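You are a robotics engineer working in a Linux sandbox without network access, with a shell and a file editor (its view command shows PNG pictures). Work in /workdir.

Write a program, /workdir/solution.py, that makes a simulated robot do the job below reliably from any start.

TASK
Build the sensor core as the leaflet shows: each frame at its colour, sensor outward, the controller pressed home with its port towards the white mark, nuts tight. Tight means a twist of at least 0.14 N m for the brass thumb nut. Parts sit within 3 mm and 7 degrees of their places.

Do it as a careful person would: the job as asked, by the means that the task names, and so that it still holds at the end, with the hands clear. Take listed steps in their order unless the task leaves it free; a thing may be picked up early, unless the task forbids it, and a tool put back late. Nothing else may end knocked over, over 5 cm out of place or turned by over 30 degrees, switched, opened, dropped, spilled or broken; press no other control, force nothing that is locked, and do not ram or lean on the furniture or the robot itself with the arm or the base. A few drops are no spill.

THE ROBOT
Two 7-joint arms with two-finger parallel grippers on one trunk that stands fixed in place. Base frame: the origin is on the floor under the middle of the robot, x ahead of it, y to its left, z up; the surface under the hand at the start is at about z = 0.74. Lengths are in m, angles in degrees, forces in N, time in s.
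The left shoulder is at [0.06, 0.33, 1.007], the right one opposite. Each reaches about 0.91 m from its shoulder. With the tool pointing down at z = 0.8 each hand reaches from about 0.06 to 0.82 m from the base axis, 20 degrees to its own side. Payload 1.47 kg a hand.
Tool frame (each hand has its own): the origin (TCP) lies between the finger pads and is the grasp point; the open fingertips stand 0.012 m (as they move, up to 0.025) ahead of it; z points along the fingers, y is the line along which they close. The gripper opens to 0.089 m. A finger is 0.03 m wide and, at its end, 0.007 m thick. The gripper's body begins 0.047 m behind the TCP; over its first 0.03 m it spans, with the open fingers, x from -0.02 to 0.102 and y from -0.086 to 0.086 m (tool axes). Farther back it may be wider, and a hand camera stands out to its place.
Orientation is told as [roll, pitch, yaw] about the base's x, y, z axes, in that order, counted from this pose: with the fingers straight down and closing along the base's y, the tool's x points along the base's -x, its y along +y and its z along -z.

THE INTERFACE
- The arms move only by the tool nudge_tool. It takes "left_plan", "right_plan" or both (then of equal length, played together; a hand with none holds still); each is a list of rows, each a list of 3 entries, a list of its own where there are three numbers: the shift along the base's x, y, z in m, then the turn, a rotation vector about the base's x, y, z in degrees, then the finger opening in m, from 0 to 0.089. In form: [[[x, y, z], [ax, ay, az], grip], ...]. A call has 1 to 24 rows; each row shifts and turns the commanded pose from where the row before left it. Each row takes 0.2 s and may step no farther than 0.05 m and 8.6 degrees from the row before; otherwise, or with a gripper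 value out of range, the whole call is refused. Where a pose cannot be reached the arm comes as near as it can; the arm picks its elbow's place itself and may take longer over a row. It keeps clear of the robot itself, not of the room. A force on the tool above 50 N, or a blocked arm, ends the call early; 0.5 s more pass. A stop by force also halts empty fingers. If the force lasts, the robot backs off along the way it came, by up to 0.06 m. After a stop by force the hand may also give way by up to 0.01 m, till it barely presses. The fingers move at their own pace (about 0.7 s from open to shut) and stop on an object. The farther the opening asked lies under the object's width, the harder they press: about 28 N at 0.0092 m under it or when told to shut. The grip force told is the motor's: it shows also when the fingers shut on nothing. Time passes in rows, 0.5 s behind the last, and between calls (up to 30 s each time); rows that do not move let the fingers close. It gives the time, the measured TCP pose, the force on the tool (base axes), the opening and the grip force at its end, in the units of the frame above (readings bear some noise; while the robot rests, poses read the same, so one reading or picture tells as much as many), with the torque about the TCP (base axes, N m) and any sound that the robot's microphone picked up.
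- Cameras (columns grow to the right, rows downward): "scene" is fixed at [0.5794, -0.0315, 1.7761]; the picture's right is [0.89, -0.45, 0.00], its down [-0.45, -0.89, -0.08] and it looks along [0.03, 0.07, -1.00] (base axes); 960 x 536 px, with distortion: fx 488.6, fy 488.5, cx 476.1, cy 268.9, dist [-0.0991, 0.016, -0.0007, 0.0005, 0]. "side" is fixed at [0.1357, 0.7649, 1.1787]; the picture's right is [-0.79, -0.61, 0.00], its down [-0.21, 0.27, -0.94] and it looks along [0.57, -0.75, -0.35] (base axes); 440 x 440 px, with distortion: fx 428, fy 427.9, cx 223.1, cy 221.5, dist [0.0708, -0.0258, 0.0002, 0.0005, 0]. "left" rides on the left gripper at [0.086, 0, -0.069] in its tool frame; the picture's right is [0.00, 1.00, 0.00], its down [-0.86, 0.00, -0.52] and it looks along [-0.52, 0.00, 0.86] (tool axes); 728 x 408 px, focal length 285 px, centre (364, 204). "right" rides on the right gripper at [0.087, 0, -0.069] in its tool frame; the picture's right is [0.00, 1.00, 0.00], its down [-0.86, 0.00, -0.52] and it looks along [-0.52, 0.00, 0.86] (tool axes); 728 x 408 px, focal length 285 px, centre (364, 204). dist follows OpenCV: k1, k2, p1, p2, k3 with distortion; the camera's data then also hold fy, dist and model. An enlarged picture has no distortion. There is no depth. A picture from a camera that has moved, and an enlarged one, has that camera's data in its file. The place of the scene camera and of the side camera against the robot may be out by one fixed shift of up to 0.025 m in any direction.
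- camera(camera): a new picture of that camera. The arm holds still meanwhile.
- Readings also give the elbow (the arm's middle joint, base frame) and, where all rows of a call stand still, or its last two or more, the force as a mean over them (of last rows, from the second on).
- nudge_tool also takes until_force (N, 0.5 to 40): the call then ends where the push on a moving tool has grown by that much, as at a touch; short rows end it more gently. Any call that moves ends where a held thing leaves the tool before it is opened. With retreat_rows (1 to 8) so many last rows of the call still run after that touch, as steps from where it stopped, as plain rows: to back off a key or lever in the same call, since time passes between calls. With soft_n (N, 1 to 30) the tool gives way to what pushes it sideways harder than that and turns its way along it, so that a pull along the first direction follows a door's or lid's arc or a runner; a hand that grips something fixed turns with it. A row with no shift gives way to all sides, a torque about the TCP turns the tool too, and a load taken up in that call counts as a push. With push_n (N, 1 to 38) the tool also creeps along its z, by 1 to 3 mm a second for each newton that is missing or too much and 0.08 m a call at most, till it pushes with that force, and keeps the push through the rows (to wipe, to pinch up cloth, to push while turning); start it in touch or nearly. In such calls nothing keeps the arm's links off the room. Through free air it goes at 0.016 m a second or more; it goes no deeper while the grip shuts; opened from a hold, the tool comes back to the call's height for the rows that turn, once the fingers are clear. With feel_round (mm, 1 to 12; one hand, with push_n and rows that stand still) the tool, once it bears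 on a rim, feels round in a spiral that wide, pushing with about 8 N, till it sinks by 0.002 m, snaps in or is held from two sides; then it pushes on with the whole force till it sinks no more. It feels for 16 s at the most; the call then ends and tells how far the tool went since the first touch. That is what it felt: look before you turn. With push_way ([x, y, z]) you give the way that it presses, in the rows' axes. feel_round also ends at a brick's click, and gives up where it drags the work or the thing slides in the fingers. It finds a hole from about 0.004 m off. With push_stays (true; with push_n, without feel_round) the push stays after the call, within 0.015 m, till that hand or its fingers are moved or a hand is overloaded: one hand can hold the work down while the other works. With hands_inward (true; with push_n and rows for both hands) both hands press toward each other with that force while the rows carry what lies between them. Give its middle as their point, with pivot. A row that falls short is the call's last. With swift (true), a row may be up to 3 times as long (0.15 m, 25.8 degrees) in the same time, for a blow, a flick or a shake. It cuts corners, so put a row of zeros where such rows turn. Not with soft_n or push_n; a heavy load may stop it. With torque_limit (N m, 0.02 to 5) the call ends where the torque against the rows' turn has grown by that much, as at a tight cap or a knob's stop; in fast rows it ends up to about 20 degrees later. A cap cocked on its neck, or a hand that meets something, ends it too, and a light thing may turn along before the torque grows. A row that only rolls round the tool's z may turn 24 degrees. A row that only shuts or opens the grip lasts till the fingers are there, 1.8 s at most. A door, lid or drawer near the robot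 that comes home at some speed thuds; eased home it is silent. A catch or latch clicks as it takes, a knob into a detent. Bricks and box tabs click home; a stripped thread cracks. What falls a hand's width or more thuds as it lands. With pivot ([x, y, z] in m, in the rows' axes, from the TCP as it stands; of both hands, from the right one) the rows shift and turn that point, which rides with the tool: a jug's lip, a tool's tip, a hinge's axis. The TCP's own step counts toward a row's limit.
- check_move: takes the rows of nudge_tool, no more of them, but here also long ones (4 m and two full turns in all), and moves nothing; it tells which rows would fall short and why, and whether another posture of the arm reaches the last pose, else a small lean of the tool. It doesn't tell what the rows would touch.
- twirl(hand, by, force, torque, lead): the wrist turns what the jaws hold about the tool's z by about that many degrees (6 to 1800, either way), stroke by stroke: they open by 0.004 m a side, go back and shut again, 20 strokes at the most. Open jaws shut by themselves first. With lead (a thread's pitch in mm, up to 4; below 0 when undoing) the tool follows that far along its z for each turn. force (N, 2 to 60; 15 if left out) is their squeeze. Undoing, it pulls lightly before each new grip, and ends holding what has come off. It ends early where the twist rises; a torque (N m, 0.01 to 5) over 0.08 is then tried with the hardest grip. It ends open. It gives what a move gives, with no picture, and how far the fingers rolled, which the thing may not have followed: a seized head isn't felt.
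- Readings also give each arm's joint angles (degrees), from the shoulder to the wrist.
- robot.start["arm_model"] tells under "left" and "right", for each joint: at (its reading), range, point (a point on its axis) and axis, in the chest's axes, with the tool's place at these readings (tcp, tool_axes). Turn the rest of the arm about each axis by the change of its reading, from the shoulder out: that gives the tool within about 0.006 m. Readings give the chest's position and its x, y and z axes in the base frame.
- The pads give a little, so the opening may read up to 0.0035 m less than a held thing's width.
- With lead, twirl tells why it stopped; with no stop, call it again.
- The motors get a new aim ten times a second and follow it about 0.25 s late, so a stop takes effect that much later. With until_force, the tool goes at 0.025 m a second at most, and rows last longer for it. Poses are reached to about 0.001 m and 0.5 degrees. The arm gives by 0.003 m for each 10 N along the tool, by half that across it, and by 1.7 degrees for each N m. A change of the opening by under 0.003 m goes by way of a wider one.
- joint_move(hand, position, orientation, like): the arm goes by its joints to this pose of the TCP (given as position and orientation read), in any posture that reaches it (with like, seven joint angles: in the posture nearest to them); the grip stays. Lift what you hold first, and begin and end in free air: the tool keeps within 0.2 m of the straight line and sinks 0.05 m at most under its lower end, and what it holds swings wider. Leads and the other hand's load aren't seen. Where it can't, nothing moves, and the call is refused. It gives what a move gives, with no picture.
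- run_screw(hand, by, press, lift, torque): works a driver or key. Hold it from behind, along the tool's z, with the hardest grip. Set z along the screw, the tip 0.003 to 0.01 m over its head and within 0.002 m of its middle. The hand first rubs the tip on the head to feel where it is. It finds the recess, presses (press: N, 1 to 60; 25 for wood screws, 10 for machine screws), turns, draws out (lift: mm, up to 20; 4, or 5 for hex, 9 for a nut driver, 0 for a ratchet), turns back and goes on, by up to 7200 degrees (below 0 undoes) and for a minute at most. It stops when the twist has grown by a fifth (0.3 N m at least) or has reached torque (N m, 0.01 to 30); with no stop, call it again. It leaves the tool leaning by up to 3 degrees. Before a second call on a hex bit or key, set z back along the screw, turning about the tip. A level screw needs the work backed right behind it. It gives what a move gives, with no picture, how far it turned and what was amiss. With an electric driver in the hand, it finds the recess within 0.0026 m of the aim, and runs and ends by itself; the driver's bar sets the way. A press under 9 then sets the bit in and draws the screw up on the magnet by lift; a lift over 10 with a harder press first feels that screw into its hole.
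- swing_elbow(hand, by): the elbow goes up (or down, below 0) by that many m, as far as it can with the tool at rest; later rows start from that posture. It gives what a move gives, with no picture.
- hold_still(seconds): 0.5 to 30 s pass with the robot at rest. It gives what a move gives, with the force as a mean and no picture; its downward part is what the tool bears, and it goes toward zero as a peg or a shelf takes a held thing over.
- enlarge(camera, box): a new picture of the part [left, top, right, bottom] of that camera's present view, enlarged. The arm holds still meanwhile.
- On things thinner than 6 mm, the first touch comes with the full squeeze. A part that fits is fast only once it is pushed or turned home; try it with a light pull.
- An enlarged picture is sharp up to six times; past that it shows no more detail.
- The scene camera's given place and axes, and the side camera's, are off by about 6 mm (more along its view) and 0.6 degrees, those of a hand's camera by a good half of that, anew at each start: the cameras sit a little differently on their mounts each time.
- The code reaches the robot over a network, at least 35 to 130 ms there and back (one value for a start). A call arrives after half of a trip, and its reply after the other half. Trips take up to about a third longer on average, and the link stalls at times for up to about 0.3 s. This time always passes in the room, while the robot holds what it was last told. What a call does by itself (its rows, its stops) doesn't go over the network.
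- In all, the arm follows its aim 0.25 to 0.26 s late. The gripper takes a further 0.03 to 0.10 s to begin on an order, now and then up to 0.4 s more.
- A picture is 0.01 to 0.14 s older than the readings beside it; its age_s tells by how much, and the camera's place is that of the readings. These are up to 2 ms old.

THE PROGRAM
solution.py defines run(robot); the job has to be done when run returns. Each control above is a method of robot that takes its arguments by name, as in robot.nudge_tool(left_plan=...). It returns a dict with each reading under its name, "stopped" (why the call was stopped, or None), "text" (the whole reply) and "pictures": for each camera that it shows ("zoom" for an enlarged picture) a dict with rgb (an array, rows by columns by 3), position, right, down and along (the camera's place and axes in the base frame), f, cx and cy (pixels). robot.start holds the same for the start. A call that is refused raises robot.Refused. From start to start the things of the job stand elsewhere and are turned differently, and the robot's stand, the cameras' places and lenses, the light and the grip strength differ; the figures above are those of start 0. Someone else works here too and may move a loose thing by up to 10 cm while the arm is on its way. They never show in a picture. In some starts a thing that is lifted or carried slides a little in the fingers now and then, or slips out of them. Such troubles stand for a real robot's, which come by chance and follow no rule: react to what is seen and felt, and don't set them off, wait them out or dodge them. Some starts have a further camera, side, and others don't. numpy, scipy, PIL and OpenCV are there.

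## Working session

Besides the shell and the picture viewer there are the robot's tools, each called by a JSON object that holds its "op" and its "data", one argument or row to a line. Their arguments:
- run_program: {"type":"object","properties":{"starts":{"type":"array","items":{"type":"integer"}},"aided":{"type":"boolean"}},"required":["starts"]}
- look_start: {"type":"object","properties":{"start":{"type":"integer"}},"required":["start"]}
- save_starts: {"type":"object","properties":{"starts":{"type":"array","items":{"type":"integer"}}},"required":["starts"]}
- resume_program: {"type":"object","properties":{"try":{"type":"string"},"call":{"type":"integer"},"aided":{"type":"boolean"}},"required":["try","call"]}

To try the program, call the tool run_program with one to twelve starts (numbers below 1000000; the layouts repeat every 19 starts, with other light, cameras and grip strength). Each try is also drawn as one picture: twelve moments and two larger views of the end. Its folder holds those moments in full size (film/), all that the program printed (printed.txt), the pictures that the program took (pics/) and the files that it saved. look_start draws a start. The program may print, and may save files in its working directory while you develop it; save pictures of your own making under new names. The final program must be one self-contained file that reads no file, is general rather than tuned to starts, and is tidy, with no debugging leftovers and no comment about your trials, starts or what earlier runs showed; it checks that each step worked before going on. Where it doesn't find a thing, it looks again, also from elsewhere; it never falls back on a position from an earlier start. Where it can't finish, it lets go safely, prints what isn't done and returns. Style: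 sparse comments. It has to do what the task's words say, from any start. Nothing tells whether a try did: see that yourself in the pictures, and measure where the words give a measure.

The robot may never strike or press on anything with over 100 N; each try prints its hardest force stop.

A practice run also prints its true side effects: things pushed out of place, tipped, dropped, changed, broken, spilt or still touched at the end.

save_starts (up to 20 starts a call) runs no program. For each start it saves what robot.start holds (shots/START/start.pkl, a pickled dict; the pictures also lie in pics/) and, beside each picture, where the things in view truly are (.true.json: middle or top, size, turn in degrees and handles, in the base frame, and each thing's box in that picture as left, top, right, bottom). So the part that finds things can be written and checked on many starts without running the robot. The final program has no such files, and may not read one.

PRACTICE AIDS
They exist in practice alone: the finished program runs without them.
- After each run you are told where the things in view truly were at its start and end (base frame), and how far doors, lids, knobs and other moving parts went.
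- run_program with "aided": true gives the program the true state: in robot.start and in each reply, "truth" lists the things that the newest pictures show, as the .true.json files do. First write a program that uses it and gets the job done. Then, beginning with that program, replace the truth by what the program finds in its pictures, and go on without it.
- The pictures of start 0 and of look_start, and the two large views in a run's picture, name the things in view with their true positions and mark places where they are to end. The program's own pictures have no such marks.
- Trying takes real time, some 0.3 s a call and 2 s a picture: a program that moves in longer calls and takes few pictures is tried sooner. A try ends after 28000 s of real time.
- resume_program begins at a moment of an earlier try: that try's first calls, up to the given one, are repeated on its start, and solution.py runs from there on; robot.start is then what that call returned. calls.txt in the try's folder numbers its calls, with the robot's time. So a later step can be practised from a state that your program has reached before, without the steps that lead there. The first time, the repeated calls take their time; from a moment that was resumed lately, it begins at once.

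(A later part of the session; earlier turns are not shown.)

```bash
cd /workdir && cat src/g_hands.py
```

```text
# ---------------------------------------------------------------- handling things

RELEASE = 8 * MM
LEANS = (0, *(sign * lean for lean in (5, 10, 15, 21, 28, 36, 45, 60) for sign in (1, -1)))
STILL, TIPS = np.zeros(3), EZ * fingertip(0)


@dataclass(eq=False)
class Grasp:
    """`held` is the thing's pose in the tool frame."""
    arm: Arm
    pinch: Pinch
    held: np.ndarray
    cost: float = 0


def hold_of(arm):
    return Grasp(arm, arm.pinch, arm.held)


def hand_points(T, opening):
    points = apply(T, hand_shape(round(min(opening, OPEN) / MM)).skin)
    return points[points[:, 2] < TABLE + 0.16]


def lowest(T, pinch):
    """The height over the table of the hand's lowest corner."""
    return apply(T, hand_shape(round(pinch.width)).corners)[:, 2].min() - TABLE


def strain(arm, T):
    return 40 * max(0, arm.stretch(T) - 0.4)


class Handler(Bench):
    """Picks things up and puts them down."""

    def __init__(self, robot):
        super().__init__(robot)
        self.tried, self.missed = [], []

    def grasps(self, thing):
        """The ways in which a hand can reach round the thing as it lies, the plainest first."""
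        up, height, ways = thing.T[2, :3], self.ceiling(thing) - thing.corners[:, 2].min(), []
        for pinch in thing.kind.pinches:
            slope = abs(up @ pinch.across)
            shares = (1, 0.55, 0, -0.35) if thing.kind is POSTS else (1, 0.55, 0)
            asides = (0, 5, -5, 10, -10, 14, -14) + (22, -22, 30, -30) * (pinch is TOP_BAR)
            places = list(product(shares, asides)) if pinch.depth else [(1, 0)]
            if slope < pinch.slope and (pinch.depth or abs(up[2]) > 0.45):
                ways += [(abs(lean) + 40 * (1 - share) + 2 * abs(aside) + pinch.cost + 60 * max(0, slope - 0.15),
                          pinch, flip * np.array(pinch.across), lean, share, aside)
                         for flip, lean, (share, aside) in product((1, -1), LEANS, places)]
        for cost, pinch, y, lean, share, aside in sorted(ways, key=FIRST):
            z = rot(y * lean) @ unit(y * (y @ up) - up)
            held = pinch.held(y, z, share, aside)
            T = thing.T @ inv(held)
            if lowest(T, pinch) > (0.0015 if pinch.depth else -0.003) and (pinch.depth or 0.6 < abs(z[2]) < 0.95):
                yield from (Grasp(arm, pinch, held, cost) for arm in self.arms if arm.works(T, height))

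    def room(self, thing, grasp):
        """The open hand's distance from the other things, or -1 if it would be on the thing itself."""
        points = hand_points(thing.T @ inv(grasp.held), grasp.pinch.opening)
        if thing.kind.shape.gap(apply(inv(thing.T), points)) < 0.001:
            return -1
        return self.clearance(points, thing)

    def target(self, grasp, thing, step):
        """The cost of the best of the part's like seats for a hand that holds it so, and that seat; or None."""
        arm, pinch, held, shape = grasp.arm, grasp.pinch, grasp.held, thing.kind.shape
        home = self.core.T @ step.seat
        lean = lean_of(home @ inv(held))
        if lean > step.lean + 1 or not pinch.depth or lowest(home @ inv(held), pinch) < 0.0125:
            return None
        if thing.kind is NUT and norm(apply(held, shape.middle)[:2]) > 0.003:
            return None
        height = max(step.entry * MM + 0.016, self.ceiling(thing) - apply(home, shape.corners)[:, 2].min())
        poses = [(seat, self.core.T @ seat @ inv(held)) for seat in step.seats()]
        options = [(2 * lean + abs(arm.wrist(T) - 170) / 30 + strain(arm, T), seat, T)
                   for seat, T in poses if arm.works(T, height)]
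        for cost, seat, T in sorted(options, key=FIRST):
            if self.clearance(hand_points(T, pinch.width * MM + RELEASE), thing) > 0.001 and arm.suits(T):
                return cost, seat
        return None

    def passing(self, grasp, thing, step):
        """How a frame held by its side goes over to the other hand: the cost, its pose and the new grasp; or None."""
        giver, taker, options = grasp.arm, self.other(grasp.arm), []
        for flip in (1, -1) if grasp.pinch in BARS else ():
            taken = Grasp(taker, TOP_BAR, TOP_BAR.held(flip * EZ, -EY))
            a, b = grasp.held[2, :3], taken.held[2, :3]
            fingers = apply(grasp.held @ inv(taken.held), hand_shape(16).skin)
            if not 70 < between(a, b) < 125 or hand_shape(17).gap(fingers) < 0.004:
                continue
            onward = self.target(taken, thing, step)
            if onward is None:
                continue
            along, up = unit(a - b), -unit(a + b)
            for x, y, turn in product((0.45, 0.55), (0, 0.1, -0.1), range(-60, 61, 20)):
                T = pose(rz(turn - 90 * giver.side) @ [along, np.cross(up, along), up], (x, y, TABLE + 0.21))
                hands = [(way.arm, T @ inv(way.held)) for way in (grasp, taken)]
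                ours, theirs = (apply(P, [-0.1 * EZ, LENS]) for _, P in hands)
                apart = np.linalg.norm(ours[:, None] - theirs, axis=-1).min()
                if apart > 0.16 and all(arm.reaches(P) and arm.reaches(backed(P, 0.1)) for arm, P in hands):
                    cost = sum(abs(arm.wrist(P) - 180) / 30 + strain(arm, P) for arm, P in hands)
                    options.append((onward[0] + cost + abs(turn) / 5 + 300 * max(0, 0.22 - apart), T, taken, hands))
        return next((option[:3] for option in sorted(options, key=FIRST)
                     if all(arm.suits(P) and arm.suits(backed(P, 0.1)) for arm, P in option[3])), None)

    def laying(self, grasp, thing, step=None):
        """The best way to lay down a thing held so: the cost, and the tool's pose over the origin."""
        kind, held, options = thing.kind, grasp.held, []
        upright = np.degrees(np.arctan2(*(held[:3, :3] @ kind.rests[0][2, :3])[[0, 2]] * (1, -1)))
        for lean in (*np.outer([*range(-50, 71, 5), np.clip(upright, -45, 70)], EY), EX * 60, EX * -60):
            T = pose(rot(lean) @ DOWN)
            part = T @ held
            low = apply(part, kind.shape.corners)[:, 2].min()
            fall = max(0, low + 0.0015 - TABLE - lowest(T, grasp.pinch))
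            T = shifted(T, (*-apply(part, kind.shape.middle)[:2], TABLE + fall - low))
            for rest in kind.stable:
                off = kind.tipped(part, rest)
                cost = norm(lean) / 2 + abs(lean[0]) + 2 * off + 8000 * fall + 3 * kind.tipped(rest, kind.rests[0])
                options.append((cost + 1000 * (fall > 0.004 or off > 80 or off > kind.tipping(part, rest) - 2), T))
        return min(options, key=FIRST)

    def choose(self, thing, step, detours=True):
        """A grasp that takes the thing to its seat, or else to the other hand or to where it can be gripped anew."""
        kind, best = thing.kind, (np.inf, None, thing.T)
        poses = [thing.T, kind.spun(thing.T, kind.swap)] if kind.swap else [thing.T]
        ways = [(0, self.target), (60, self.passing), (100, self.laying)]
        for (detour, way), T in product(ways if detours else ways[:1], poses):
            thing.T = T
            for grasp in takewhile(lambda grasp: grasp.cost + detour < best[0], self.grasps(thing)):
                onward = way(grasp, thing, step)
                if onward is None:
                    continue
                hand = T @ inv(grasp.held)
                cost = grasp.cost + detour + onward[0] + strain(grasp.arm, hand)
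                cost += 25 * sum(np.abs(grasp.held - held).max() < 0.1 for held in self.tried)
                cost += 30 * self.missed.count(grasp.pinch) ** 2
                if cost < best[0] and (room := self.room(thing, grasp)) > 0.0015 and grasp.arm.suits(hand):
                    best = min(best, (cost + 4000 * max(0, 0.008 - room), grasp, T), key=FIRST)
        _, grasp, thing.T = best
        if grasp is None or self.missed.count(grasp.pinch) > 2:
            if self.missed and detours:
                self.drag(thing)
            self.missed.append(None)
            raise Trouble(f"the {kind.name} cannot be gripped where it lies")
        note("grasp", grasp.arm.name, round(best[0]), grasp.cost, grasp.pinch, thing.T @ inv(grasp.held))  #dbg
        return grasp

    def approach(self, thing, grasp):
        self.rise(grasp.arm)
        grasp.arm.fingers(grasp.pinch.opening)
        self.travel(grasp.arm, self.above_all(grasp.arm, backed(thing.T @ inv(grasp.held), 0.05)))

    def pick(self, thing, grasp):
        self.park(self.other(grasp.arm))
        self.approach(thing, grasp)
        view = grasp.arm.view(around(thing.corners, 0.008))
        score, T = fit(thing.kind.shape, thing.T, [view], (1, 1, 0.01, 0.01, 0.01, 0.5),
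                       hiders=self.near(thing.middle, 0.1, thing))
        note("before pick", score, (T - thing.T)[:3, 3] * 1e3)  #dbg
        snap("pick", [view], [Thing(thing.kind, T)])  #dbg
        if score < (0.18 if grasp.pinch.width < 3 else 0.3):
            raise Trouble(f"the {thing.kind.name} is no longer where it was")
        thing.T = T
        self.grip(thing, grasp)

    def grip(self, thing, grasp):
        """Brings the open fingers round the thing and closes them."""
        arm, pinch = grasp.arm, grasp.pinch
        self.tried.append(grasp.held)
        self.missed.append(pinch)
        goal, tips = thing.T @ inv(grasp.held), EZ * fingertip(pinch.width * MM)
        out = way_out(goal)
        over = min(0.03, (thing.corners @ out).max() + 0.006 - (apply(goal, arm.hand[0].corners) @ out).min())
        stopped = arm.move(backed(goal, over), step=0.01, until_force=8)
        if not stopped:
            arm.settle(backed(goal, over), tips, 0.001)
            stopped = arm.steer(*arm.miss(backed(goal, 0.001), tips), tips, int(over / 0.003) + 1, until_force=6)
        if stopped and arm.miss(goal, tips)[0] @ out < -0.002:
            raise Trouble(f"the fingers met something beside the {thing.kind.name}")
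        arm.settle(goal, tips)
        for _ in range(0 if pinch.depth else 6):
            if arm.force @ out < 2.5:
                arm.steer(-MM * out, STILL, tips)
        note("at grasp", *arm.miss(goal, tips), arm.force)  #dbg
        arm.fingers(0)
        note("gripped", arm.gap * 1e3, arm.force)  #dbg
        if not -0.0045 < arm.gap - pinch.width * MM < 0.003 or arm.gap < 0.0006:
            raise Trouble(f"the fingers did not close on the {thing.kind.name}")
        held = inv(arm.T) @ thing.T
        across, centre = held[:3, :3] @ pinch.across, apply(held, np.array(pinch.centre) * MM)
        held = turned(held, np.degrees(np.cross(across, EY * np.sign(across[1]))), centre)
        arm.load, arm.pinch, arm.held, self.missed = thing, pinch, shifted(held, -EY * centre[1]), []

    def lift(self, arm, height=0.025):
        """Lifts the held thing; a nut that its thread has caught must not take the core along."""
        for _ in range(6 if arm.load.kind is NUT and self.on_core(arm.load) else 0):
            arm.move(lifted(arm.aim, 0.002))
            if arm.force[2] < -3:
                raise Trouble("the nut is caught on its rod")
        stopped = arm.move(lifted(arm.aim, height), step=0.005, until_force=25)
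        note("lifted", arm.gap * 1e3, arm.force)  #dbg
        self.check_hold(arm)
        if stopped:
            raise Trouble(f"the {arm.load.kind.name} does not come free")

    def release(self, arm):
        arm.load.T = arm.T @ arm.held
        arm.load = None
        self.withdraw(arm, arm.pinch.width * MM + RELEASE)

    def withdraw(self, arm, opening):
        arm.fingers(opening)
        arm.move(backed(arm.aim, 0.03), step=0.008)
        self.rise(arm)

    def lower(self, arm, goal):
        """Brings a held thing from just over the table down on to it and lets go."""
        self.check_hold(arm)
        arm.settle(lifted(goal, 0.015), within=0.0015)
        if not arm.steer(-EZ * 0.018, STILL, STILL, 12, until_force=4):
            arm.steer(-EZ * 0.004, STILL, STILL, 3, until_force=4)
        note("laid", *arm.miss(goal, np.zeros(3)), arm.force)  #dbg
        self.release(arm)

    def set_down(self, arm):
        """Lays the held thing on a free spot that both hands reach."""
        self.park(self.other(arm))
        thing, options = arm.load, []
        _, laying = self.laying(hold_of(arm), thing)
        for x, y in product(np.arange(0.36, 0.68, 0.02), np.arange(-0.36, 0.37, 0.02)):
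            spot = np.array([x, y, TABLE + 0.005])
            room = self.clearance(spot + grid(thing.kind.shape.radius + 0.02, 0.008), thing)
            if room > 0.004:
                far = max(norm(other.shoulder - spot) for other in self.arms)
                options.append((0.5 * norm(spot - thing.middle) + 3 * max(0, far - 0.66) - 6 * room, x, y))
        for _, x, y in sorted(options)[:80]:
            azimuth = heading((x, y, 0) - arm.shoulder)
            for wrist in (90, 60, 120, 270, 240, 300, 180, 35):
                T = pose(rz(azimuth + arm.side * wrist), (x, y, 0)) @ laying
                if arm.works(T, 0.14) and self.clearance(hand_points(T, arm.pinch.opening), thing) > 0.012 and arm.suits(T):
                    self.travel(arm, lifted(T, 0.015))
                    return self.lower(arm, T)
        raise Trouble(f"there is no room to lay the {thing.kind.name} down")

    def pass_over(self, giver, T, grasp):
        """Holds the thing out in that pose for the other hand to take."""
        thing, taker = giver.load, grasp.arm
        self.park(taker)
        self.travel(giver, T @ inv(giver.held))
        self.check_hold(giver)
        self.travel(taker, backed(thing.T @ inv(grasp.held), 0.1))
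        views = [arm.view(around(thing.corners, 0.02), self.other(arm).hand) for arm in (giver, taker)]
        self.check_hold(giver)
        seen = judged(thing.kind, thing.T, views[:1], (), LOOSE, WIDE)
        seen = judged(thing.kind, hunted(seen, views[:1], ()).T, views, (), FREE, (1, 0.6))
        note("to pass", seen, seen.edges, "was", thing)  #dbg
        snap("pass", views, [seen])  #dbg
        if seen.edges < 0.5:
            raise Trouble(f"the {thing.kind.name} cannot be made out in the fingers")
        thing.T, giver.held = seen.T, inv(giver.T) @ seen.T
        taker.fingers(grasp.pinch.opening)
        self.grip(thing, grasp)
        giver.load = None
        giver.fingers(giver.pinch.opening)
        giver.move(backed(giver.aim, 0.1), step=0.015)
        self.park(giver)

    def regrip(self, arm, step):
        passing = self.passing(hold_of(arm), arm.load, step)
        return self.pass_over(arm, *passing[1:]) if passing else self.set_down(arm)

    def bear(self, arm, goal, opening, force):
        """Comes down on something with the fingertips till they push that hard, or less hard after a snap."""
        arm.heard = ""
        arm.fingers(opening)
        self.travel(arm, lifted(goal, 0.012))
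        arm.settle(lifted(goal, 0.007), TIPS, 0.001)
        tare = arm.force
        for _ in range(14):
            shift, turn = arm.miss(goal, TIPS)
            push = arm.force - tare
            note("  bear", shift * -1e3, push)  #dbg
            if push[2] > (12 if "snap" in arm.heard else force):
                return
            arm.steer(0.1 * MM * push * (1, 1, 0) - EZ * 0.003, turn, TIPS, 2)

    def let_up(self, arm):
        arm.steer(EZ * 0.03, STILL, TIPS, 4)
        self.rise(arm)
        arm.fingers(0.05)

    def drag(self, thing):
        """Draws a thing that cannot be gripped into the open, with shut fingertips pressed on top of it."""
        arm, skin, options = self.nearest(thing.middle), apply(thing.T, thing.kind.shape.skin), []
        tight = min(self.clearance(skin, thing), 0.002) - 0.0015
        for way in (0.05 * towards(angle) for angle in range(0, 360, 30)):
            rooms = [self.clearance(skin + way * share, thing) for share in (0.1, 0.3, 0.6, 1)]
            for point, yaw in product(skin[::len(skin) // 20] if min(rooms) > tight else (), range(0, 360, 30)):
                top = skin[np.linalg.norm((skin - point)[:, :2], axis=1) < 0.012, 2].max()
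                T = tool((*point[:2], top + TIPS[2]), yaw)
                cost = 0.3 * norm((point - thing.middle)[:2]) - sum(rooms) + abs(arm.wrist(T) - 180) / 1e5
                options.append((cost, T, way))
        for _, T, way in sorted(options, key=FIRST):
            path = (hand_points(shifted(T, way * share), 0) for share in (0, 0.3, 0.6, 1))
            if arm.works(T, 0.12) and arm.reaches(shifted(T, way)) and all(self.clearance(p, thing) > 0.002 for p in path):
                note("drag", thing, T, way)  #dbg
                self.park(self.other(arm))
                self.bear(arm, T, 0, 3)
                arm.move(shifted(arm.aim, way), step=0.005, until_force=12)
                thing.T, self.missed = shifted(thing.T, way), []
                return self.let_up(arm)

    def core_site(self):
        """Where the base should stand for the hands to build on it; None if it does well where it is."""
        core = self.core
        posts = np.array([post.middle for post in self.loose(POSTS)])
        frames = [(step.seat, list(takewhile(lambda grasp: grasp.cost < 16, self.grasps(frame))))
                  for step in STEPS if step.kind in FRAMES.values() for frame in self.loose(step.kind)]

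        def distant(T):
            rods = apply(T, np.c_[RODS, [0] * 4] * MM)
            able = [a for a in self.arms if np.linalg.norm((rods - a.shoulder)[:, :2], axis=1).max() < 0.675]
            served = any(np.linalg.norm((posts - a.shoulder)[:, :2], axis=1).max() < 0.69 for a in able)
            return 0.12 * (2 - len(able)) + (not served)

        def awkward(T):
            return sum(not any(g.arm.works(T @ at(yaw=turn) @ seat @ inv(g.held), 0.11) for g in grasps)
                       for seat, grasps in frames for turn in (-12, 0, 12)) / 3

        best, options = (distant(core.T) + awkward(core.T), None), []
        for x, y, turn in product(np.arange(0.38, 0.62, 0.01), np.arange(-0.2, 0.21, 0.01), range(-45, 46, 15)):
            T = pose(rz(turn) @ core.T[:3, :3], (x, y, TABLE))
            options.append((distant(T) + 0.3 * norm(T[:3, 3] - core.T[:3, 3]) + abs(turn) / 4000 + 0.02, T))
        for cost, T in sorted(options, key=FIRST):
            if cost >= best[0]:
                break
            room = self.clearance(apply(T, FOOT), core)
            cost += 3 * (0.03 - room)
            if room > 0.008 and cost < best[0]:
                best = min(best, (cost + awkward(T), T), key=FIRST)
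        note("core to", best)  #dbg
        return best[1]

    def place_core(self, arm):
        """Brings the base to where the hands can build on it, close over the table if the way is free."""
        core = self.core
        if not core.measured:
            self.find_core(arm)
        site = self.core_site()
        if site is None:
            return
        grasps = (grasp for hand in (arm, self.other(arm)) for grasp in self.grasps(core) if grasp.arm is hand
                  and hand.works(site @ inv(grasp.held), 0.13) and self.room(core, grasp) > 0.002)
        grasp = next(grasps, None)
        if grasp is None:
            raise Trouble("the base cannot be gripped where it stands")
        arm, core.measured = grasp.arm, False
        self.pick(core, grasp)
        self.lift(arm, 0.015)
        goal = site @ inv(arm.held)
        way = [np.vstack([hand_points(T, arm.gap), apply(lifted(T, -0.015) @ arm.held, FOOT)])
               for T in arm.line(arm.aim, lifted(goal, 0.015), 0.01)]
        if min(self.clearance(points, core) for points in way) < 0.004 or arm.move(lifted(goal, 0.015), step=0.015):
            self.check_hold(arm)
            self.travel(arm, lifted(goal, 0.015))
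        self.lower(arm, goal)
```

```bash
cd /workdir && cat src/e_kinds.py && cat dbg.py sc.py s5.py
```

```text
# ---------------------------------------------------------------- the kinds of things

@dataclass(frozen=True)
class Pinch:
    """A place to grip, in mm: the fingers close along `across` with their tips `depth` past the centre.

    With no depth, the place is so thin that only the corners of slanting fingers get a hold on it.
    """
    centre: tuple
    across: tuple
    width: float
    depth: float
    cost: float = 0
    slope: float = 0.6

    @property
    def opening(self):
        return (self.width + (14 if self.depth else 9)) * MM

    def held(self, y, z, share=1.0, aside=0.0):
        """The thing's pose in the tool frame, from the tool's y and z in the thing's frame."""
        x = np.cross(y, z)
        lead = z * self.depth * share + x * aside if self.depth else -0.8 * z - 15 * x * np.sign(x[2] * z[2])
        return inv(pose(np.c_[x, y, z], (self.centre + lead) * MM - z * fingertip(self.width * MM)))


@dataclass(eq=False)
class Kind:
    """A rest is a pose in which the thing can lie on the table.

    It is the same after `period` degrees about its z, and after the half turn `swap` if it has one.
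    """
    name: str
    shape: Shape
    period: float
    rests: list
    pinches: tuple = ()
    swap: tuple = None

    def spun(self, T, turn):
        return turned(T, T[:3, :3] @ turn, apply(T, self.shape.middle * (0, 0, self.period != 360)))

    @property
    def stable(self):
        return [rest for rest in self.rests if np.abs(rest[2, :3]).max() > 0.98]

    def tipping(self, T, rest):
        """How far the thing may be off a rest, towards that pose, and still drop into it; a flat one, nearly on end."""
        up = rest[2, :3]
        aside = unit(T[2, :3] - up * (up @ T[2, :3]) + 1e-6 * rest[0, :3])
        angle = np.degrees(np.arctan2(*np.ptp(self.shape.corners @ np.c_[aside, up], axis=0)))
        return angle * (0.55 + 0.4 * ramp(angle, 66, 76))

    def tipped(self, T, rest):
        """By how many degrees a pose is off a rest."""
        if self.period == 1:
            return abs(between(T[2, :3], EZ) - between(rest[2, :3], EZ))
        return between(T[2, :3], rest[2, :3])

    def headings(self, rest, step):
        period = self.period if abs(rest[2, 2]) > 0.99 else 360
        return np.linspace(0, period, int(period / step) + 1, endpoint=False)


@dataclass(eq=False)
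class Thing:
    kind: Kind
    T: np.ndarray
    score: float = 0.0
    measured: bool = False
    seated: bool = False
    edges: float = 0.0
    fallen: bool = False

    @property
    def body(self):
        return self.kind.shape, self.T

    @property
    def middle(self):
        return apply(self.T, self.kind.shape.middle)

    @property
    def corners(self):
        return apply(self.T, self.kind.shape.corners)


def resting(shape, turn=(0, 0, 0), height=0.0):
    R = rot(turn)
    middle = R @ shape.middle
    return pose(R, (-middle[0], -middle[1], height * MM - (shape.corners @ R[2]).min()))


def kind(name, shape, period, rests, *pinches, swap=None):
    return Kind(name, shape, period, [resting(shape, *rest) for rest in rests], pinches, swap)


def all_round(height, width, depth, step, cost=0):
    return [Pinch((0, 0, height), tuple(towards(a)), width, depth, cost) for a in range(0, 180, step)]


X, Y, Z = (1, 0, 0), (0, 1, 0), (0, 0, 1)
UPRIGHT, RAISED, TOPPLED, FLIPPED = ((0, 0, 0), 0), ((0, 0, 0), 8), ((90, 0, 0), 0), ((180, 0, 0), 0)
ON_SIDE, ON_END = [TOPPLED, ((-90, 0, 0), 0)], [((0, 90, 0), 0), ((0, -90, 0), 0)]
FALLEN = [((tilt, 0, 0), height) for tilt in range(0, 76, 15) for height in (0, 22)]
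BASE = kind("base", base_shape(), 360, [UPRIGHT], Pinch((-38.5, 0, 33), X, 6.8, 9), Pinch((38.5, 0, 33), X, 6.8, 9))
BATTERY = kind("battery", battery_shape(), 360, [UPRIGHT, FLIPPED, *ON_SIDE, *ON_END],
               Pinch((0, 0, 10.5), Y, 27.4, 5), Pinch((0, 0, 10.5), X, 62.4, 5, 20), Pinch((0, 0, 8), Z, 16.3, 6, 40))
MOTOR = kind("motor", motor_shape(), 180, [UPRIGHT, FLIPPED, ON_SIDE[0], ON_END[0]],
             *all_round(13, 34.8, 6, 90), Pinch((0, 0, 13.5), Z, 27, 6, 60))
DECK = kind("deck", deck_shape(), 360, [((0, 0, 0), 10), UPRIGHT, FLIPPED],
            Pinch((0, 0, 7), Y, 29, 3.5), Pinch((0, 0, 0.8), Y, 44, 3, 8),
            Pinch((0, 12.75, 7), X, 40, 2.5, 15), Pinch((0, -12.75, 7), X, 40, 2.5, 15))
CONTROLLER = kind("controller", controller_shape(), 360, [UPRIGHT, FLIPPED, ((80, 0, 0), 0), ((-80, 0, 0), 0)],
                  Pinch((0, 0, 8.8), Y, 29.1, 4), Pinch((0.2, 0, 9.5), X, 52.2, 4.5, 20))
POSTS = kind("post", post_shape(), 90, [RAISED, UPRIGHT, TOPPLED], *all_round(70, 17.8, 10, 90),
             *all_round(56, 17.8, 10, 90, 30), *all_round(42, 17.8, 10, 90, 60), swap=(180, 0, 0))
TOP_BAR = Pinch((0, 37.3, 0), Z, 2, 10, slope=0.72)
BARS = [*(Pinch(tuple(37.35 * way), tuple(way), 8.3, 0, slope=0.5) for way in (EX, -EX, -EY)),
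        *(Pinch((x, y, 0), Z, 2, 8, 60, 0.72) for x, y in ((37.3, 0), (31, -31), (-31, -31)))]
FRAMES = {colour: kind(f"{colour} frame", frame_shape(colour), 360, [((90, 0, 0), 4.3), *FALLEN, FLIPPED],
                       TOP_BAR, *BARS, swap=(0, 0, 180)) for colour in SIDES}
TOP = kind("top frame", top_shape(), 90, [UPRIGHT, *(((tilt, 0, 0), 0) for tilt in (25, 50, 70))],
           *all_round(19, 22, 9, 45), *(Pinch((*(47.1 * way[:2]), 1.5), tuple(way), 8.8, 4, 80) for way in (EX, EY, -EX, -EY)))
NUT = kind("nut", nut_shape(), 1, [UPRIGHT, RAISED, FLIPPED, ((180, 0, 0), 8), ((48, 0, 0), 0), ((132, 0, 0), 0), TOPPLED],
           *all_round(8, 22, 4, 15))
COLLAR = collar_shape()
STAND = kind("stand", stand_shape(), 360, [UPRIGHT])
RACK = kind("rack", rack_shape(), 180, [UPRIGHT])

LEVEL, FREE, LOOSE = (5, 5, 0.01, 0.002, 0.002, 5), (4, 4, 4, 5, 5, 5), (8, 8, 8, 15, 15, 15)
WIDE = 5, 4, 2.5, 1.6, 1, 0.6


def judged(kind, T, views, hiders=(), play=LEVEL, reaches=(1.6, 1.0, 0.6)):
    """The thing as fitted from that pose, scored by its edges and its colours."""
    edges, T = fit(kind.shape, T, views, play, hiders=hiders, reaches=reaches)
    return Thing(kind, T, np.sqrt(edges * max(0.0, tint(kind.shape, T, views, hiders))), edges=edges)


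def merit(thing):
    return thing.score * thing.edges


def sure(thing):
    return thing.edges > 0.58 and thing.score > (0.3 if thing.edges > 0.68 else 0.45)


def levelled(thing):
    """The pose without the small tilt that a fit leaves on a thing that rests."""
    for rest in thing.kind.stable:
        up = thing.T[:3, :3] @ rest[2, :3]
        if between(up, EZ) < np.degrees(0.0009 / thing.kind.shape.radius):
            return turned(thing.T, np.degrees(np.cross(up, EZ)), thing.middle)
    return thing.T


def refined(kind, T, views, span, turns, hiders=(), play=LEVEL, step=0.0015):
    """The best fit near a pose, within a span and over the given turns about the vertical."""
    middle = apply(T, kind.shape.middle)
    poses = [turned(T, EZ * angle, middle) for angle in turns]
    found = sweep(kind.shape, poses, views, grid(span, step), step, hiders, keep=min(3, len(poses)))
    return max((judged(kind, T, views, hiders, play) for _, T in found), key=lambda thing: thing.score)


def search(kind, view, centre, span, rests=None, keep=3, hiders=()):
    """Things of a kind in a picture, the likeliest first."""
    fine, found = np.degrees(0.0025 / kind.shape.radius), []
    seeds = [(score, T, rest) for rest in (kind.rests[:1] if rests is None else rests)
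             for score, T in spots(kind.shape, rest, kind.headings(rest, max(6, 1.5 * fine)), view, centre, span, keep)]
    seeds.sort(key=lambda seed: -seed[0])
    for score, T, rest in seeds[:keep + 8]:
        if score > 0.4 * seeds[0][0]:
            turns = kind.headings(rest, fine)
            if kind.shape.radius > 0.085 or kind.swap and len(turns) > 100:
                turns = np.arange(-6, 7) * fine
            found.append(refined(kind, T, [view], 0.009, turns, hiders))
    return sorted(found, key=lambda thing: -thing.score)


def hunted(thing, views, hiders):
    """A poor fit made better, if that can be done by turns and shifts about all axes from coarse to fine."""
    shape, poses = thing.kind.shape, [thing.T]
    turns, shifts = (np.array(list(product(range(-n, n + 1), repeat=3))) for n in (1, 3))
    for step in np.array([3, 3, 3, 2, 2, 1.2]) * shape.radius / 50:
        poses = [turned(T, turn * np.degrees(2.5 * step / shape.radius), apply(T, shape.middle))
                 for T in poses for turn in turns]
        poses = [T for _, T in sweep(shape, poses, views, shifts * step, step, hiders, 3)]
    return max([thing, *(judged(thing.kind, T, views, hiders, LOOSE, WIDE[2:]) for T in poses)],
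               key=lambda option: option.edges * (option.score + 0.2))


def resolved(guess, views, hiders):
    """The thing as several pictures show it, from a guess out of the first; also how well that bears out."""
    kind, ray = guess.kind, unit(guess.middle - views[0].eye)
    level = refined(kind, guess.T, views, 0.006, [0], hiders)
    free = judged(kind, level.T, views, hiders, FREE)
    if free.edges < 0.5:
        poses = [shifted(guess.T, ray * depth) for depth in np.arange(-0.05, 0.03, 0.004)]
        for _, T in sweep(kind.shape, poses, views, grid(0.004, 0.002), 0.002, hiders, 2):
            free = max(free, judged(kind, T, views, hiders, LOOSE, WIDE), key=merit)
    return merit(level) + merit(free), free


def oriented(thing, views, hiders):
    """The thing the way round that the pictures show, where it looks much the same another way round."""
    kind = thing.kind
    if kind is NUT and abs(thing.T[2, 2]) > 0.5:
        over = turned(thing.T, thing.T[:3, 0] * 180, apply(thing.T, EZ * 7.75 * MM))
        flipped, upright = sorted((thing, judged(kind, over, views, hiders, FREE)), key=lambda nut: nut.T[2, 2])
        return flipped if agreement(COLLAR, flipped.T, views, hiders) > 0.3 else upright
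    if kind.period < 360:
        return thing
    if kind not in FRAMES.values():
        return max(thing, refined(kind, kind.spun(thing.T, EZ * 180), views, 0.003, [0], hiders, FREE), key=merit)
    turns = (0, 90) if abs(thing.T[2, 2]) > 0.3 else (0,)
    poses = [faced(kind, kind.spun(thing.T, EZ * turn), views, hiders, 0) for turn in turns]
    return max((judged(kind, T, views, hiders, FREE) for T in poses), key=lambda option: option.edges)


def faced(kind, T, views, hiders, doubt):
    """A frame's pose with the sensor on the side where the pictures show it, if they leave no doubt."""
    views = [view for view in views if abs(unit(view.eye - T[:3, 3]) @ T[:3, 2]) > 0.22]
    other = kind.spun(T, EY * 180)
    return other if tint(kind.shape, other, views, hiders) > tint(kind.shape, T, views, hiders) + doubt else T


@dataclass(frozen=True, eq=False)
class Step:
    """A part's seat in the core, how far above it the fit begins (mm), and the tool's greatest lean there."""
    kind: Kind
    seat: np.ndarray
    entry: float
    lean: float

    def seats(self):
        return [self.seat @ at(yaw=a) for a in range(0, 360, max(15, int(self.kind.period)))]


RODS = quarters([ROD, ROD])
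FOOT = np.array([(x, y, 0.006) for x, y in product(np.linspace(-0.07, 0.07, 15), repeat=2)])
STEPS = [
    Step(BATTERY, at(0, -19, FLOOR), 4.1, 20),
    Step(MOTOR, at(0, 19.5, FLOOR - 0.3), 4.4, 20),
    Step(DECK, at(0, 0, SUPPORT), 5.7, 16),
    Step(CONTROLLER, at(0, 0, SUPPORT + 3.9), 6.2, 8),
    *(Step(POSTS, at(x, y, FLOOR), ROD_TIP - FLOOR, 25) for x, y in RODS),
    *(Step(FRAMES[colour], at(yaw=SIDES[colour] + 90) @ at(0, -ROD, FLOOR + 42.2) @ pose(rot(EX * 90)), 71.8, 50)
      for colour in ("blue", "green", "red", "yellow")),
    Step(TOP, at(0, 0, FLOOR + POST), ROD_TIP - FLOOR - POST, 20),
    *(Step(NUT, at(x, y, FLOOR + POST + 3), ROD_TIP - FLOOR - POST - 3, 1) for x, y in RODS),
]

# ---- debugging
import pickle, time, os
_D = {"b": None, "n": 0, "t0": time.time()}
def _f(w):
    if isinstance(w, Thing): return f"<{w.kind.name} {_f(w.T)} s{w.score:.2f}>"
    if isinstance(w, np.ndarray) and w.shape == (4, 4):
        t = np.degrees(np.arccos(np.clip(w[2, 2], -1, 1)))
        return f"({w[0,3]*1e3:.1f},{w[1,3]*1e3:.1f},{w[2,3]*1e3:.1f}|{heading(w[:3,0]):.1f}" + (f" t{t:.1f})" if t > .05 else ")")
    if isinstance(w, np.ndarray): return "[" + " ".join(f"{v:.1f}" if abs(v) > 1 else f"{v:.2f}" for v in w.ravel()) + "]"
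    if isinstance(w, (list, tuple)): return "[" + " ".join(map(_f, w)) + "]"
    if isinstance(w, Pinch): return f"w{w.width}"
    if isinstance(w, float): return f"{w:.3g}"
    return str(w)
def note(*words):
    b = _D["b"]
    with open("log.txt", "a") as f:
        f.write((f"{b.arms[0].readings['time']:.0f} #{_D['calls']} " + (f"[real {time.time() - _D['t0']:.0f} cpu {time.process_time():.0f}] " if str(words[0]).startswith("====") else "") if b else "") + " ".join(map(_f, words)) + "\n")
def keep(tag, **data):
    _D["n"] += 1
    pickle.dump(data, open(f"k{_D['n']:03d}_{tag}.pkl", "wb"))
def snap(tag, views, things, others=()):
    _D["n"] += 1
    ims = []
    for v in views:
        im = (255 * (v.rgb[..., ::-1] / 255.) ** .75).astype(np.uint8)
        for group, col in ((others, (0, 255, 255)), (things, (255, 0, 255))):
            for t in group:
                hid = [o.body for o in _D["b"].things if o.kind is not t.kind or norm(o.middle - t.middle) > .025]
                for p in v.outline(*t.body, hid, 250)[1]: cv2.circle(im, tuple(((p - .5) * 16).astype(int)), 12, col, -1, cv2.LINE_AA, 4)
        ims.append(im)
    cv2.imwrite(f"k{_D['n']:03d}_{tag}.jpg", np.hstack(ims) if len(ims) < 3 else np.vstack([np.hstack(ims[:3]), np.hstack(ims[3:])]), [1, 88])
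    data = dict(views=[dict(jpg=cv2.imencode(".jpg", v.rgb, [1, 96, 7, 0x111111])[1], f=v.f, cx=v.centre[0], cy=v.centre[1], camera=v.camera,
                            hiders=[(s.solids, T) for s, T in v.hiders]) for v in views],
                things=[(t.kind.name, t.T) for t in things], world=[(t.kind.name, t.T, t.seated, t.measured) for t in _D["b"].things])
    data["truth"] = _D.get("truth")
    pickle.dump(data, open(f"k{_D['n']:03d}_{tag}.pkl", "wb"))
    note(f"  snap k{_D['n']:03d}_{tag}")
class _Count:
    def __init__(s, r): s._r = r
    def __getattr__(s, k):
        a = getattr(s._r, k)
        if k in ("start", "Refused"): return a
        def g(**kw):
            _D["calls"] += 1
            if time.time() - _D["t0"] > _D.get("limit", 7800):
                _D["limit"] = 1e9
                raise Lost("out of real time")
            r = a(**kw)
            if r.get("truth"): _D["truth"] = r["truth"]
            for line in r.get("text", "").split("\n"):
                if any(w in line for w in ("sound", "heard", "click", "thud", "microphone", "crack", "slid", "left the")): note("SOUND", line, [k for k in r if not k.startswith(("left", "right"))])
            if "right_elbow" in r:
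                with open("poses.txt", "a") as f:
                    f.write(repr((_D["calls"], k, {n: r[n] for n in r if n.startswith(("left_", "right_")) or n in ("time", "stopped")}, kw)) + "\n")
            return r
        return g
def begin(b):
    _D["b"], _D["calls"] = b, 0
    b.robot = _Count(b.robot)
    for a in b.arms: a.robot = b.robot
def only(b): pass
_run = run
def run(robot):
    try:
        _run(robot)
    except Exception as e:
        import traceback
        note("CRASH", traceback.format_exc()); print("CRASH", repr(e))
POS = {0: [0.3783, -0.1016, 1.0829], 1: [0.3774, -0.2674, 1.0797], 2: [0.4326, -0.1648, 1.0305], 3: [0.4464, -0.1217, 0.9914], 4: [0.3786, -0.1, 1.0736], 5: [0.4907, -0.0722, 0.9842], 6: [0.4316, -0.2712, 1.0768], 7: [0.4094, -0.216, 1.033], 8: [0.4382, -0.1489, 1.0552], 9: [0.4347, -0.1597, 1.0672], 10: [0.4216, -0.1912, 1.0773], 11: [0.4203, -0.1941, 1.015], 12: [0.4048, -0.2242, 1.0818], 13: [0.4411, -0.1397, 1.0079], 14: [0.4561, -0.0787, 0.9839], 15: [0.4406, -0.142, 1.0468], 16: [0.354, -0.2979, 1.0928], 17: [0.447, -0.1198, 0.9979], 18: [0.4138, -0.2074, 1.0508]}

def scenario(b, PLAN):
    n = min(POS, key=lambda n: norm(np.array(POS[n]) - b.robot.start["right_position"]))
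    if norm(np.array(POS[n]) - b.robot.start["right_position"]) > 0.0006 or n not in PLAN:
        return
    idx, drops = PLAN[n]
    note("scenario", n)
    _D["limit"] = PLAN.get("limit", 2700)
    chosen, persist0 = [STEPS[i] for i in idx], b.persist
    b.left = lambda: [s for s in chosen if s not in b.done]
    def flip(step):
        kind = step.kind; rests, target0 = kind.rests, b.target
        over = next(r for r in rests if r[2, 2] < -0.99)
        kind.rests, b.target = [over] + [r for r in rests if r is not over], lambda *a: None
        try:
            for _ in range(4):
                thing = b.find(kind)
                if thing.T[2, 2] < -0.9:
                    break
                try:
                    grasp = b.choose(thing, step); b.pick(thing, grasp); b.lift(grasp.arm); b.set_down(grasp.arm)
                except Trouble as t:
                    note("FLIP trouble", t); b.recover(lambda thing: True)
        finally:
            kind.rests, b.target = rests, target0
        note("FLIPPED", thing)
    def persist(action, *args, **kw):
        if action != b.attempt:
            return persist0(action, *args, **kw)
        try:
            if args[0].kind.name in drops.get("flip", ()):
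                flip(args[0])
            persist0(action, *args, tries=10)
        except Lost as e:
            note("GAVE UP", e)
            if "real time" in str(e): raise
            chosen.remove(args[0]); b.finish()
    b.persist = persist
    lift0 = b.lift
    def lift(arm, height=0.025):
        lift0(arm, height)
        todo = drops.get(arm.load.kind.name.split()[0])
        spec = todo.pop(0) if todo else None
        if spec:
            up, far = spec
            top = b.above_all(arm, arm.aim)
            top = lifted(arm.aim, (top - arm.aim)[2, 3] * (1 if up == "core" else up))
            rows = arm.rows(arm.aim, arm.line(arm.aim, top, 0.02))
            if up == "core":
                arm.play(rows); b.check_hold(arm)
                goal = shifted(arm.aim, (apply(b.core.T, np.r_[far, 0] * MM) - arm.load.middle) * (1, 1, 0))
                b.travel(arm, goal)
                rows = arm.rows(arm.aim, [arm.aim])
            elif far:
                arm.play(rows); b.check_hold(arm)
                way = unit((b.core.middle - arm.load.middle) * (1, 1, 0))
                rows = arm.rows(arm.aim, arm.line(arm.aim, shifted(arm.aim, way * (far + 0.07)), 0.035))
            for r in rows[-3 if far else -2:]: r[2] = arm.pinch.width * MM + 0.005
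            arm.play(rows)
            b.robot.hold_still(seconds=1)
            arm.fingers(0)
            note("DROPPED", spec, arm.gap)
            b.check_hold(arm)
    b.lift = lift
POS = {0: [0.3783, -0.1016, 1.0829], 1: [0.3774, -0.2674, 1.0797], 2: [0.4326, -0.1648, 1.0305], 3: [0.4464, -0.1217, 0.9914], 4: [0.3786, -0.1, 1.0736], 5: [0.4907, -0.0722, 0.9842], 6: [0.4316, -0.2712, 1.0768], 7: [0.4094, -0.216, 1.033], 8: [0.4382, -0.1489, 1.0552], 9: [0.4347, -0.1597, 1.0672], 10: [0.4216, -0.1912, 1.0773], 11: [0.4203, -0.1941, 1.015], 12: [0.4048, -0.2242, 1.0818], 13: [0.4411, -0.1397, 1.0079], 14: [0.4561, -0.0787, 0.9839], 15: [0.4406, -0.142, 1.0468], 16: [0.354, -0.2979, 1.0928], 17: [0.447, -0.1198, 0.9979], 18: [0.4138, -0.2074, 1.0508]}

def scenario(b, PLAN):
    n = min(POS, key=lambda n: norm(np.array(POS[n]) - b.robot.start["right_position"]))
    if norm(np.array(POS[n]) - b.robot.start["right_position"]) > 0.0006 or n not in PLAN:
        return
    idx, drops = PLAN[n]
    note("scenario", n)
    _D["limit"] = PLAN.get("limit", 2700)
    chosen, persist0 = [STEPS[i] for i in idx], b.persist
    b.left = lambda: [s for s in chosen if s not in b.done]
    def flip(step):
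        kind = step.kind; rests, target0 = kind.rests, b.target
        over = next(r for r in rests if r[2, 2] < -0.99)
        kind.rests, b.target = [over] + [r for r in rests if r is not over], lambda *a: None
        try:
            for _ in range(4):
                thing = b.find(kind)
                if thing.T[2, 2] < -0.9:
                    break
                try:
                    grasp = b.choose(thing, step); b.pick(thing, grasp); b.lift(grasp.arm); b.set_down(grasp.arm)
                except Trouble as t:
                    note("FLIP trouble", t); b.recover(lambda thing: True)
        finally:
            kind.rests, b.target = rests, target0
        note("FLIPPED", thing)
    def persist(action, *args, **kw):
        if action != b.attempt:
            return persist0(action, *args, **kw)
        try:
            if args[0].kind.name in drops.get("flip", ()):
                flip(args[0])
            persist0(action, *args, tries=10)
        except Lost as e:
            note("GAVE UP", e)
            if "real time" in str(e): raise
            chosen.remove(args[0]); b.finish()
    b.persist = persist
    lift0 = b.lift
    def lift(arm, height=0.025):
        lift0(arm, height)
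        todo = drops.get(arm.load.kind.name.split()[0])
        spec = todo.pop(0) if todo else None
        if spec:
            up, far = spec
            top = b.above_all(arm, arm.aim)
            top = lifted(arm.aim, (top - arm.aim)[2, 3] * (1 if up == "core" else up))
            rows = arm.rows(arm.aim, arm.line(arm.aim, top, 0.02))
            if up == "core":
                arm.play(rows); b.check_hold(arm)
                goal = shifted(arm.aim, (apply(b.core.T, np.r_[far, 0] * MM) - arm.load.middle) * (1, 1, 0))
                b.travel(arm, goal)
                rows = arm.rows(arm.aim, [arm.aim])
            elif far:
                arm.play(rows); b.check_hold(arm)
                way = unit((b.core.middle - arm.load.middle) * (1, 1, 0))
                rows = arm.rows(arm.aim, arm.line(arm.aim, shifted(arm.aim, way * (far + 0.07)), 0.035))
            for r in rows[-3 if far else -2:]: r[2] = arm.pinch.width * MM + 0.005
            arm.play(rows)
            b.robot.hold_still(seconds=1)
            arm.fingers(0)
            note("DROPPED", spec, arm.gap)
            b.check_hold(arm)
    b.lift = lift

P4 = [4, 5, 6, 7]
def only(b):
    C = "core"
    scenario(b, {
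        "limit": 5400,
        3: ([0, 1, 2, 3] + P4, dict(flip=("controller", "deck", "battery"), post=[(C, (10, 20)), None, (1, 0.05), None, (0.6, 0)])),
        11: ([0, 1, 2, 3] + P4, dict(flip=("controller", "motor"), battery=[(C, (40, 0))], deck=[(1, 0.05)], post=[(C, (-40, 45)), None, (1, 0)])),
        5: ([0, 1, 2, 3], dict(battery=[(C, (-30, 20))], motor=[(C, (35, -20))], deck=[(C, (-25, 25))], controller=[(C, (-15, 25)), (1, 0.05), (1, 0)])),
        0: (P4 + [8, 9, 10, 11], dict(blue=[(1, 0.12)], green=[(1, 0)], red=[(C, (0, -55))], yellow=[(C, (20, 10))])),
        7: (P4 + [8, 9, 10, 11, 12, 13], dict(top=[(C, (12, -10)), (C, (55, 20))], nut=[(C, (20, 25))], red=[(0.7, 0)])),
        16: (P4 + [12, 13, 14, 15, 16], dict(nut=[(1, 0.05), None, (C, (47, 20)), None, (1, 0)])),
    })
```

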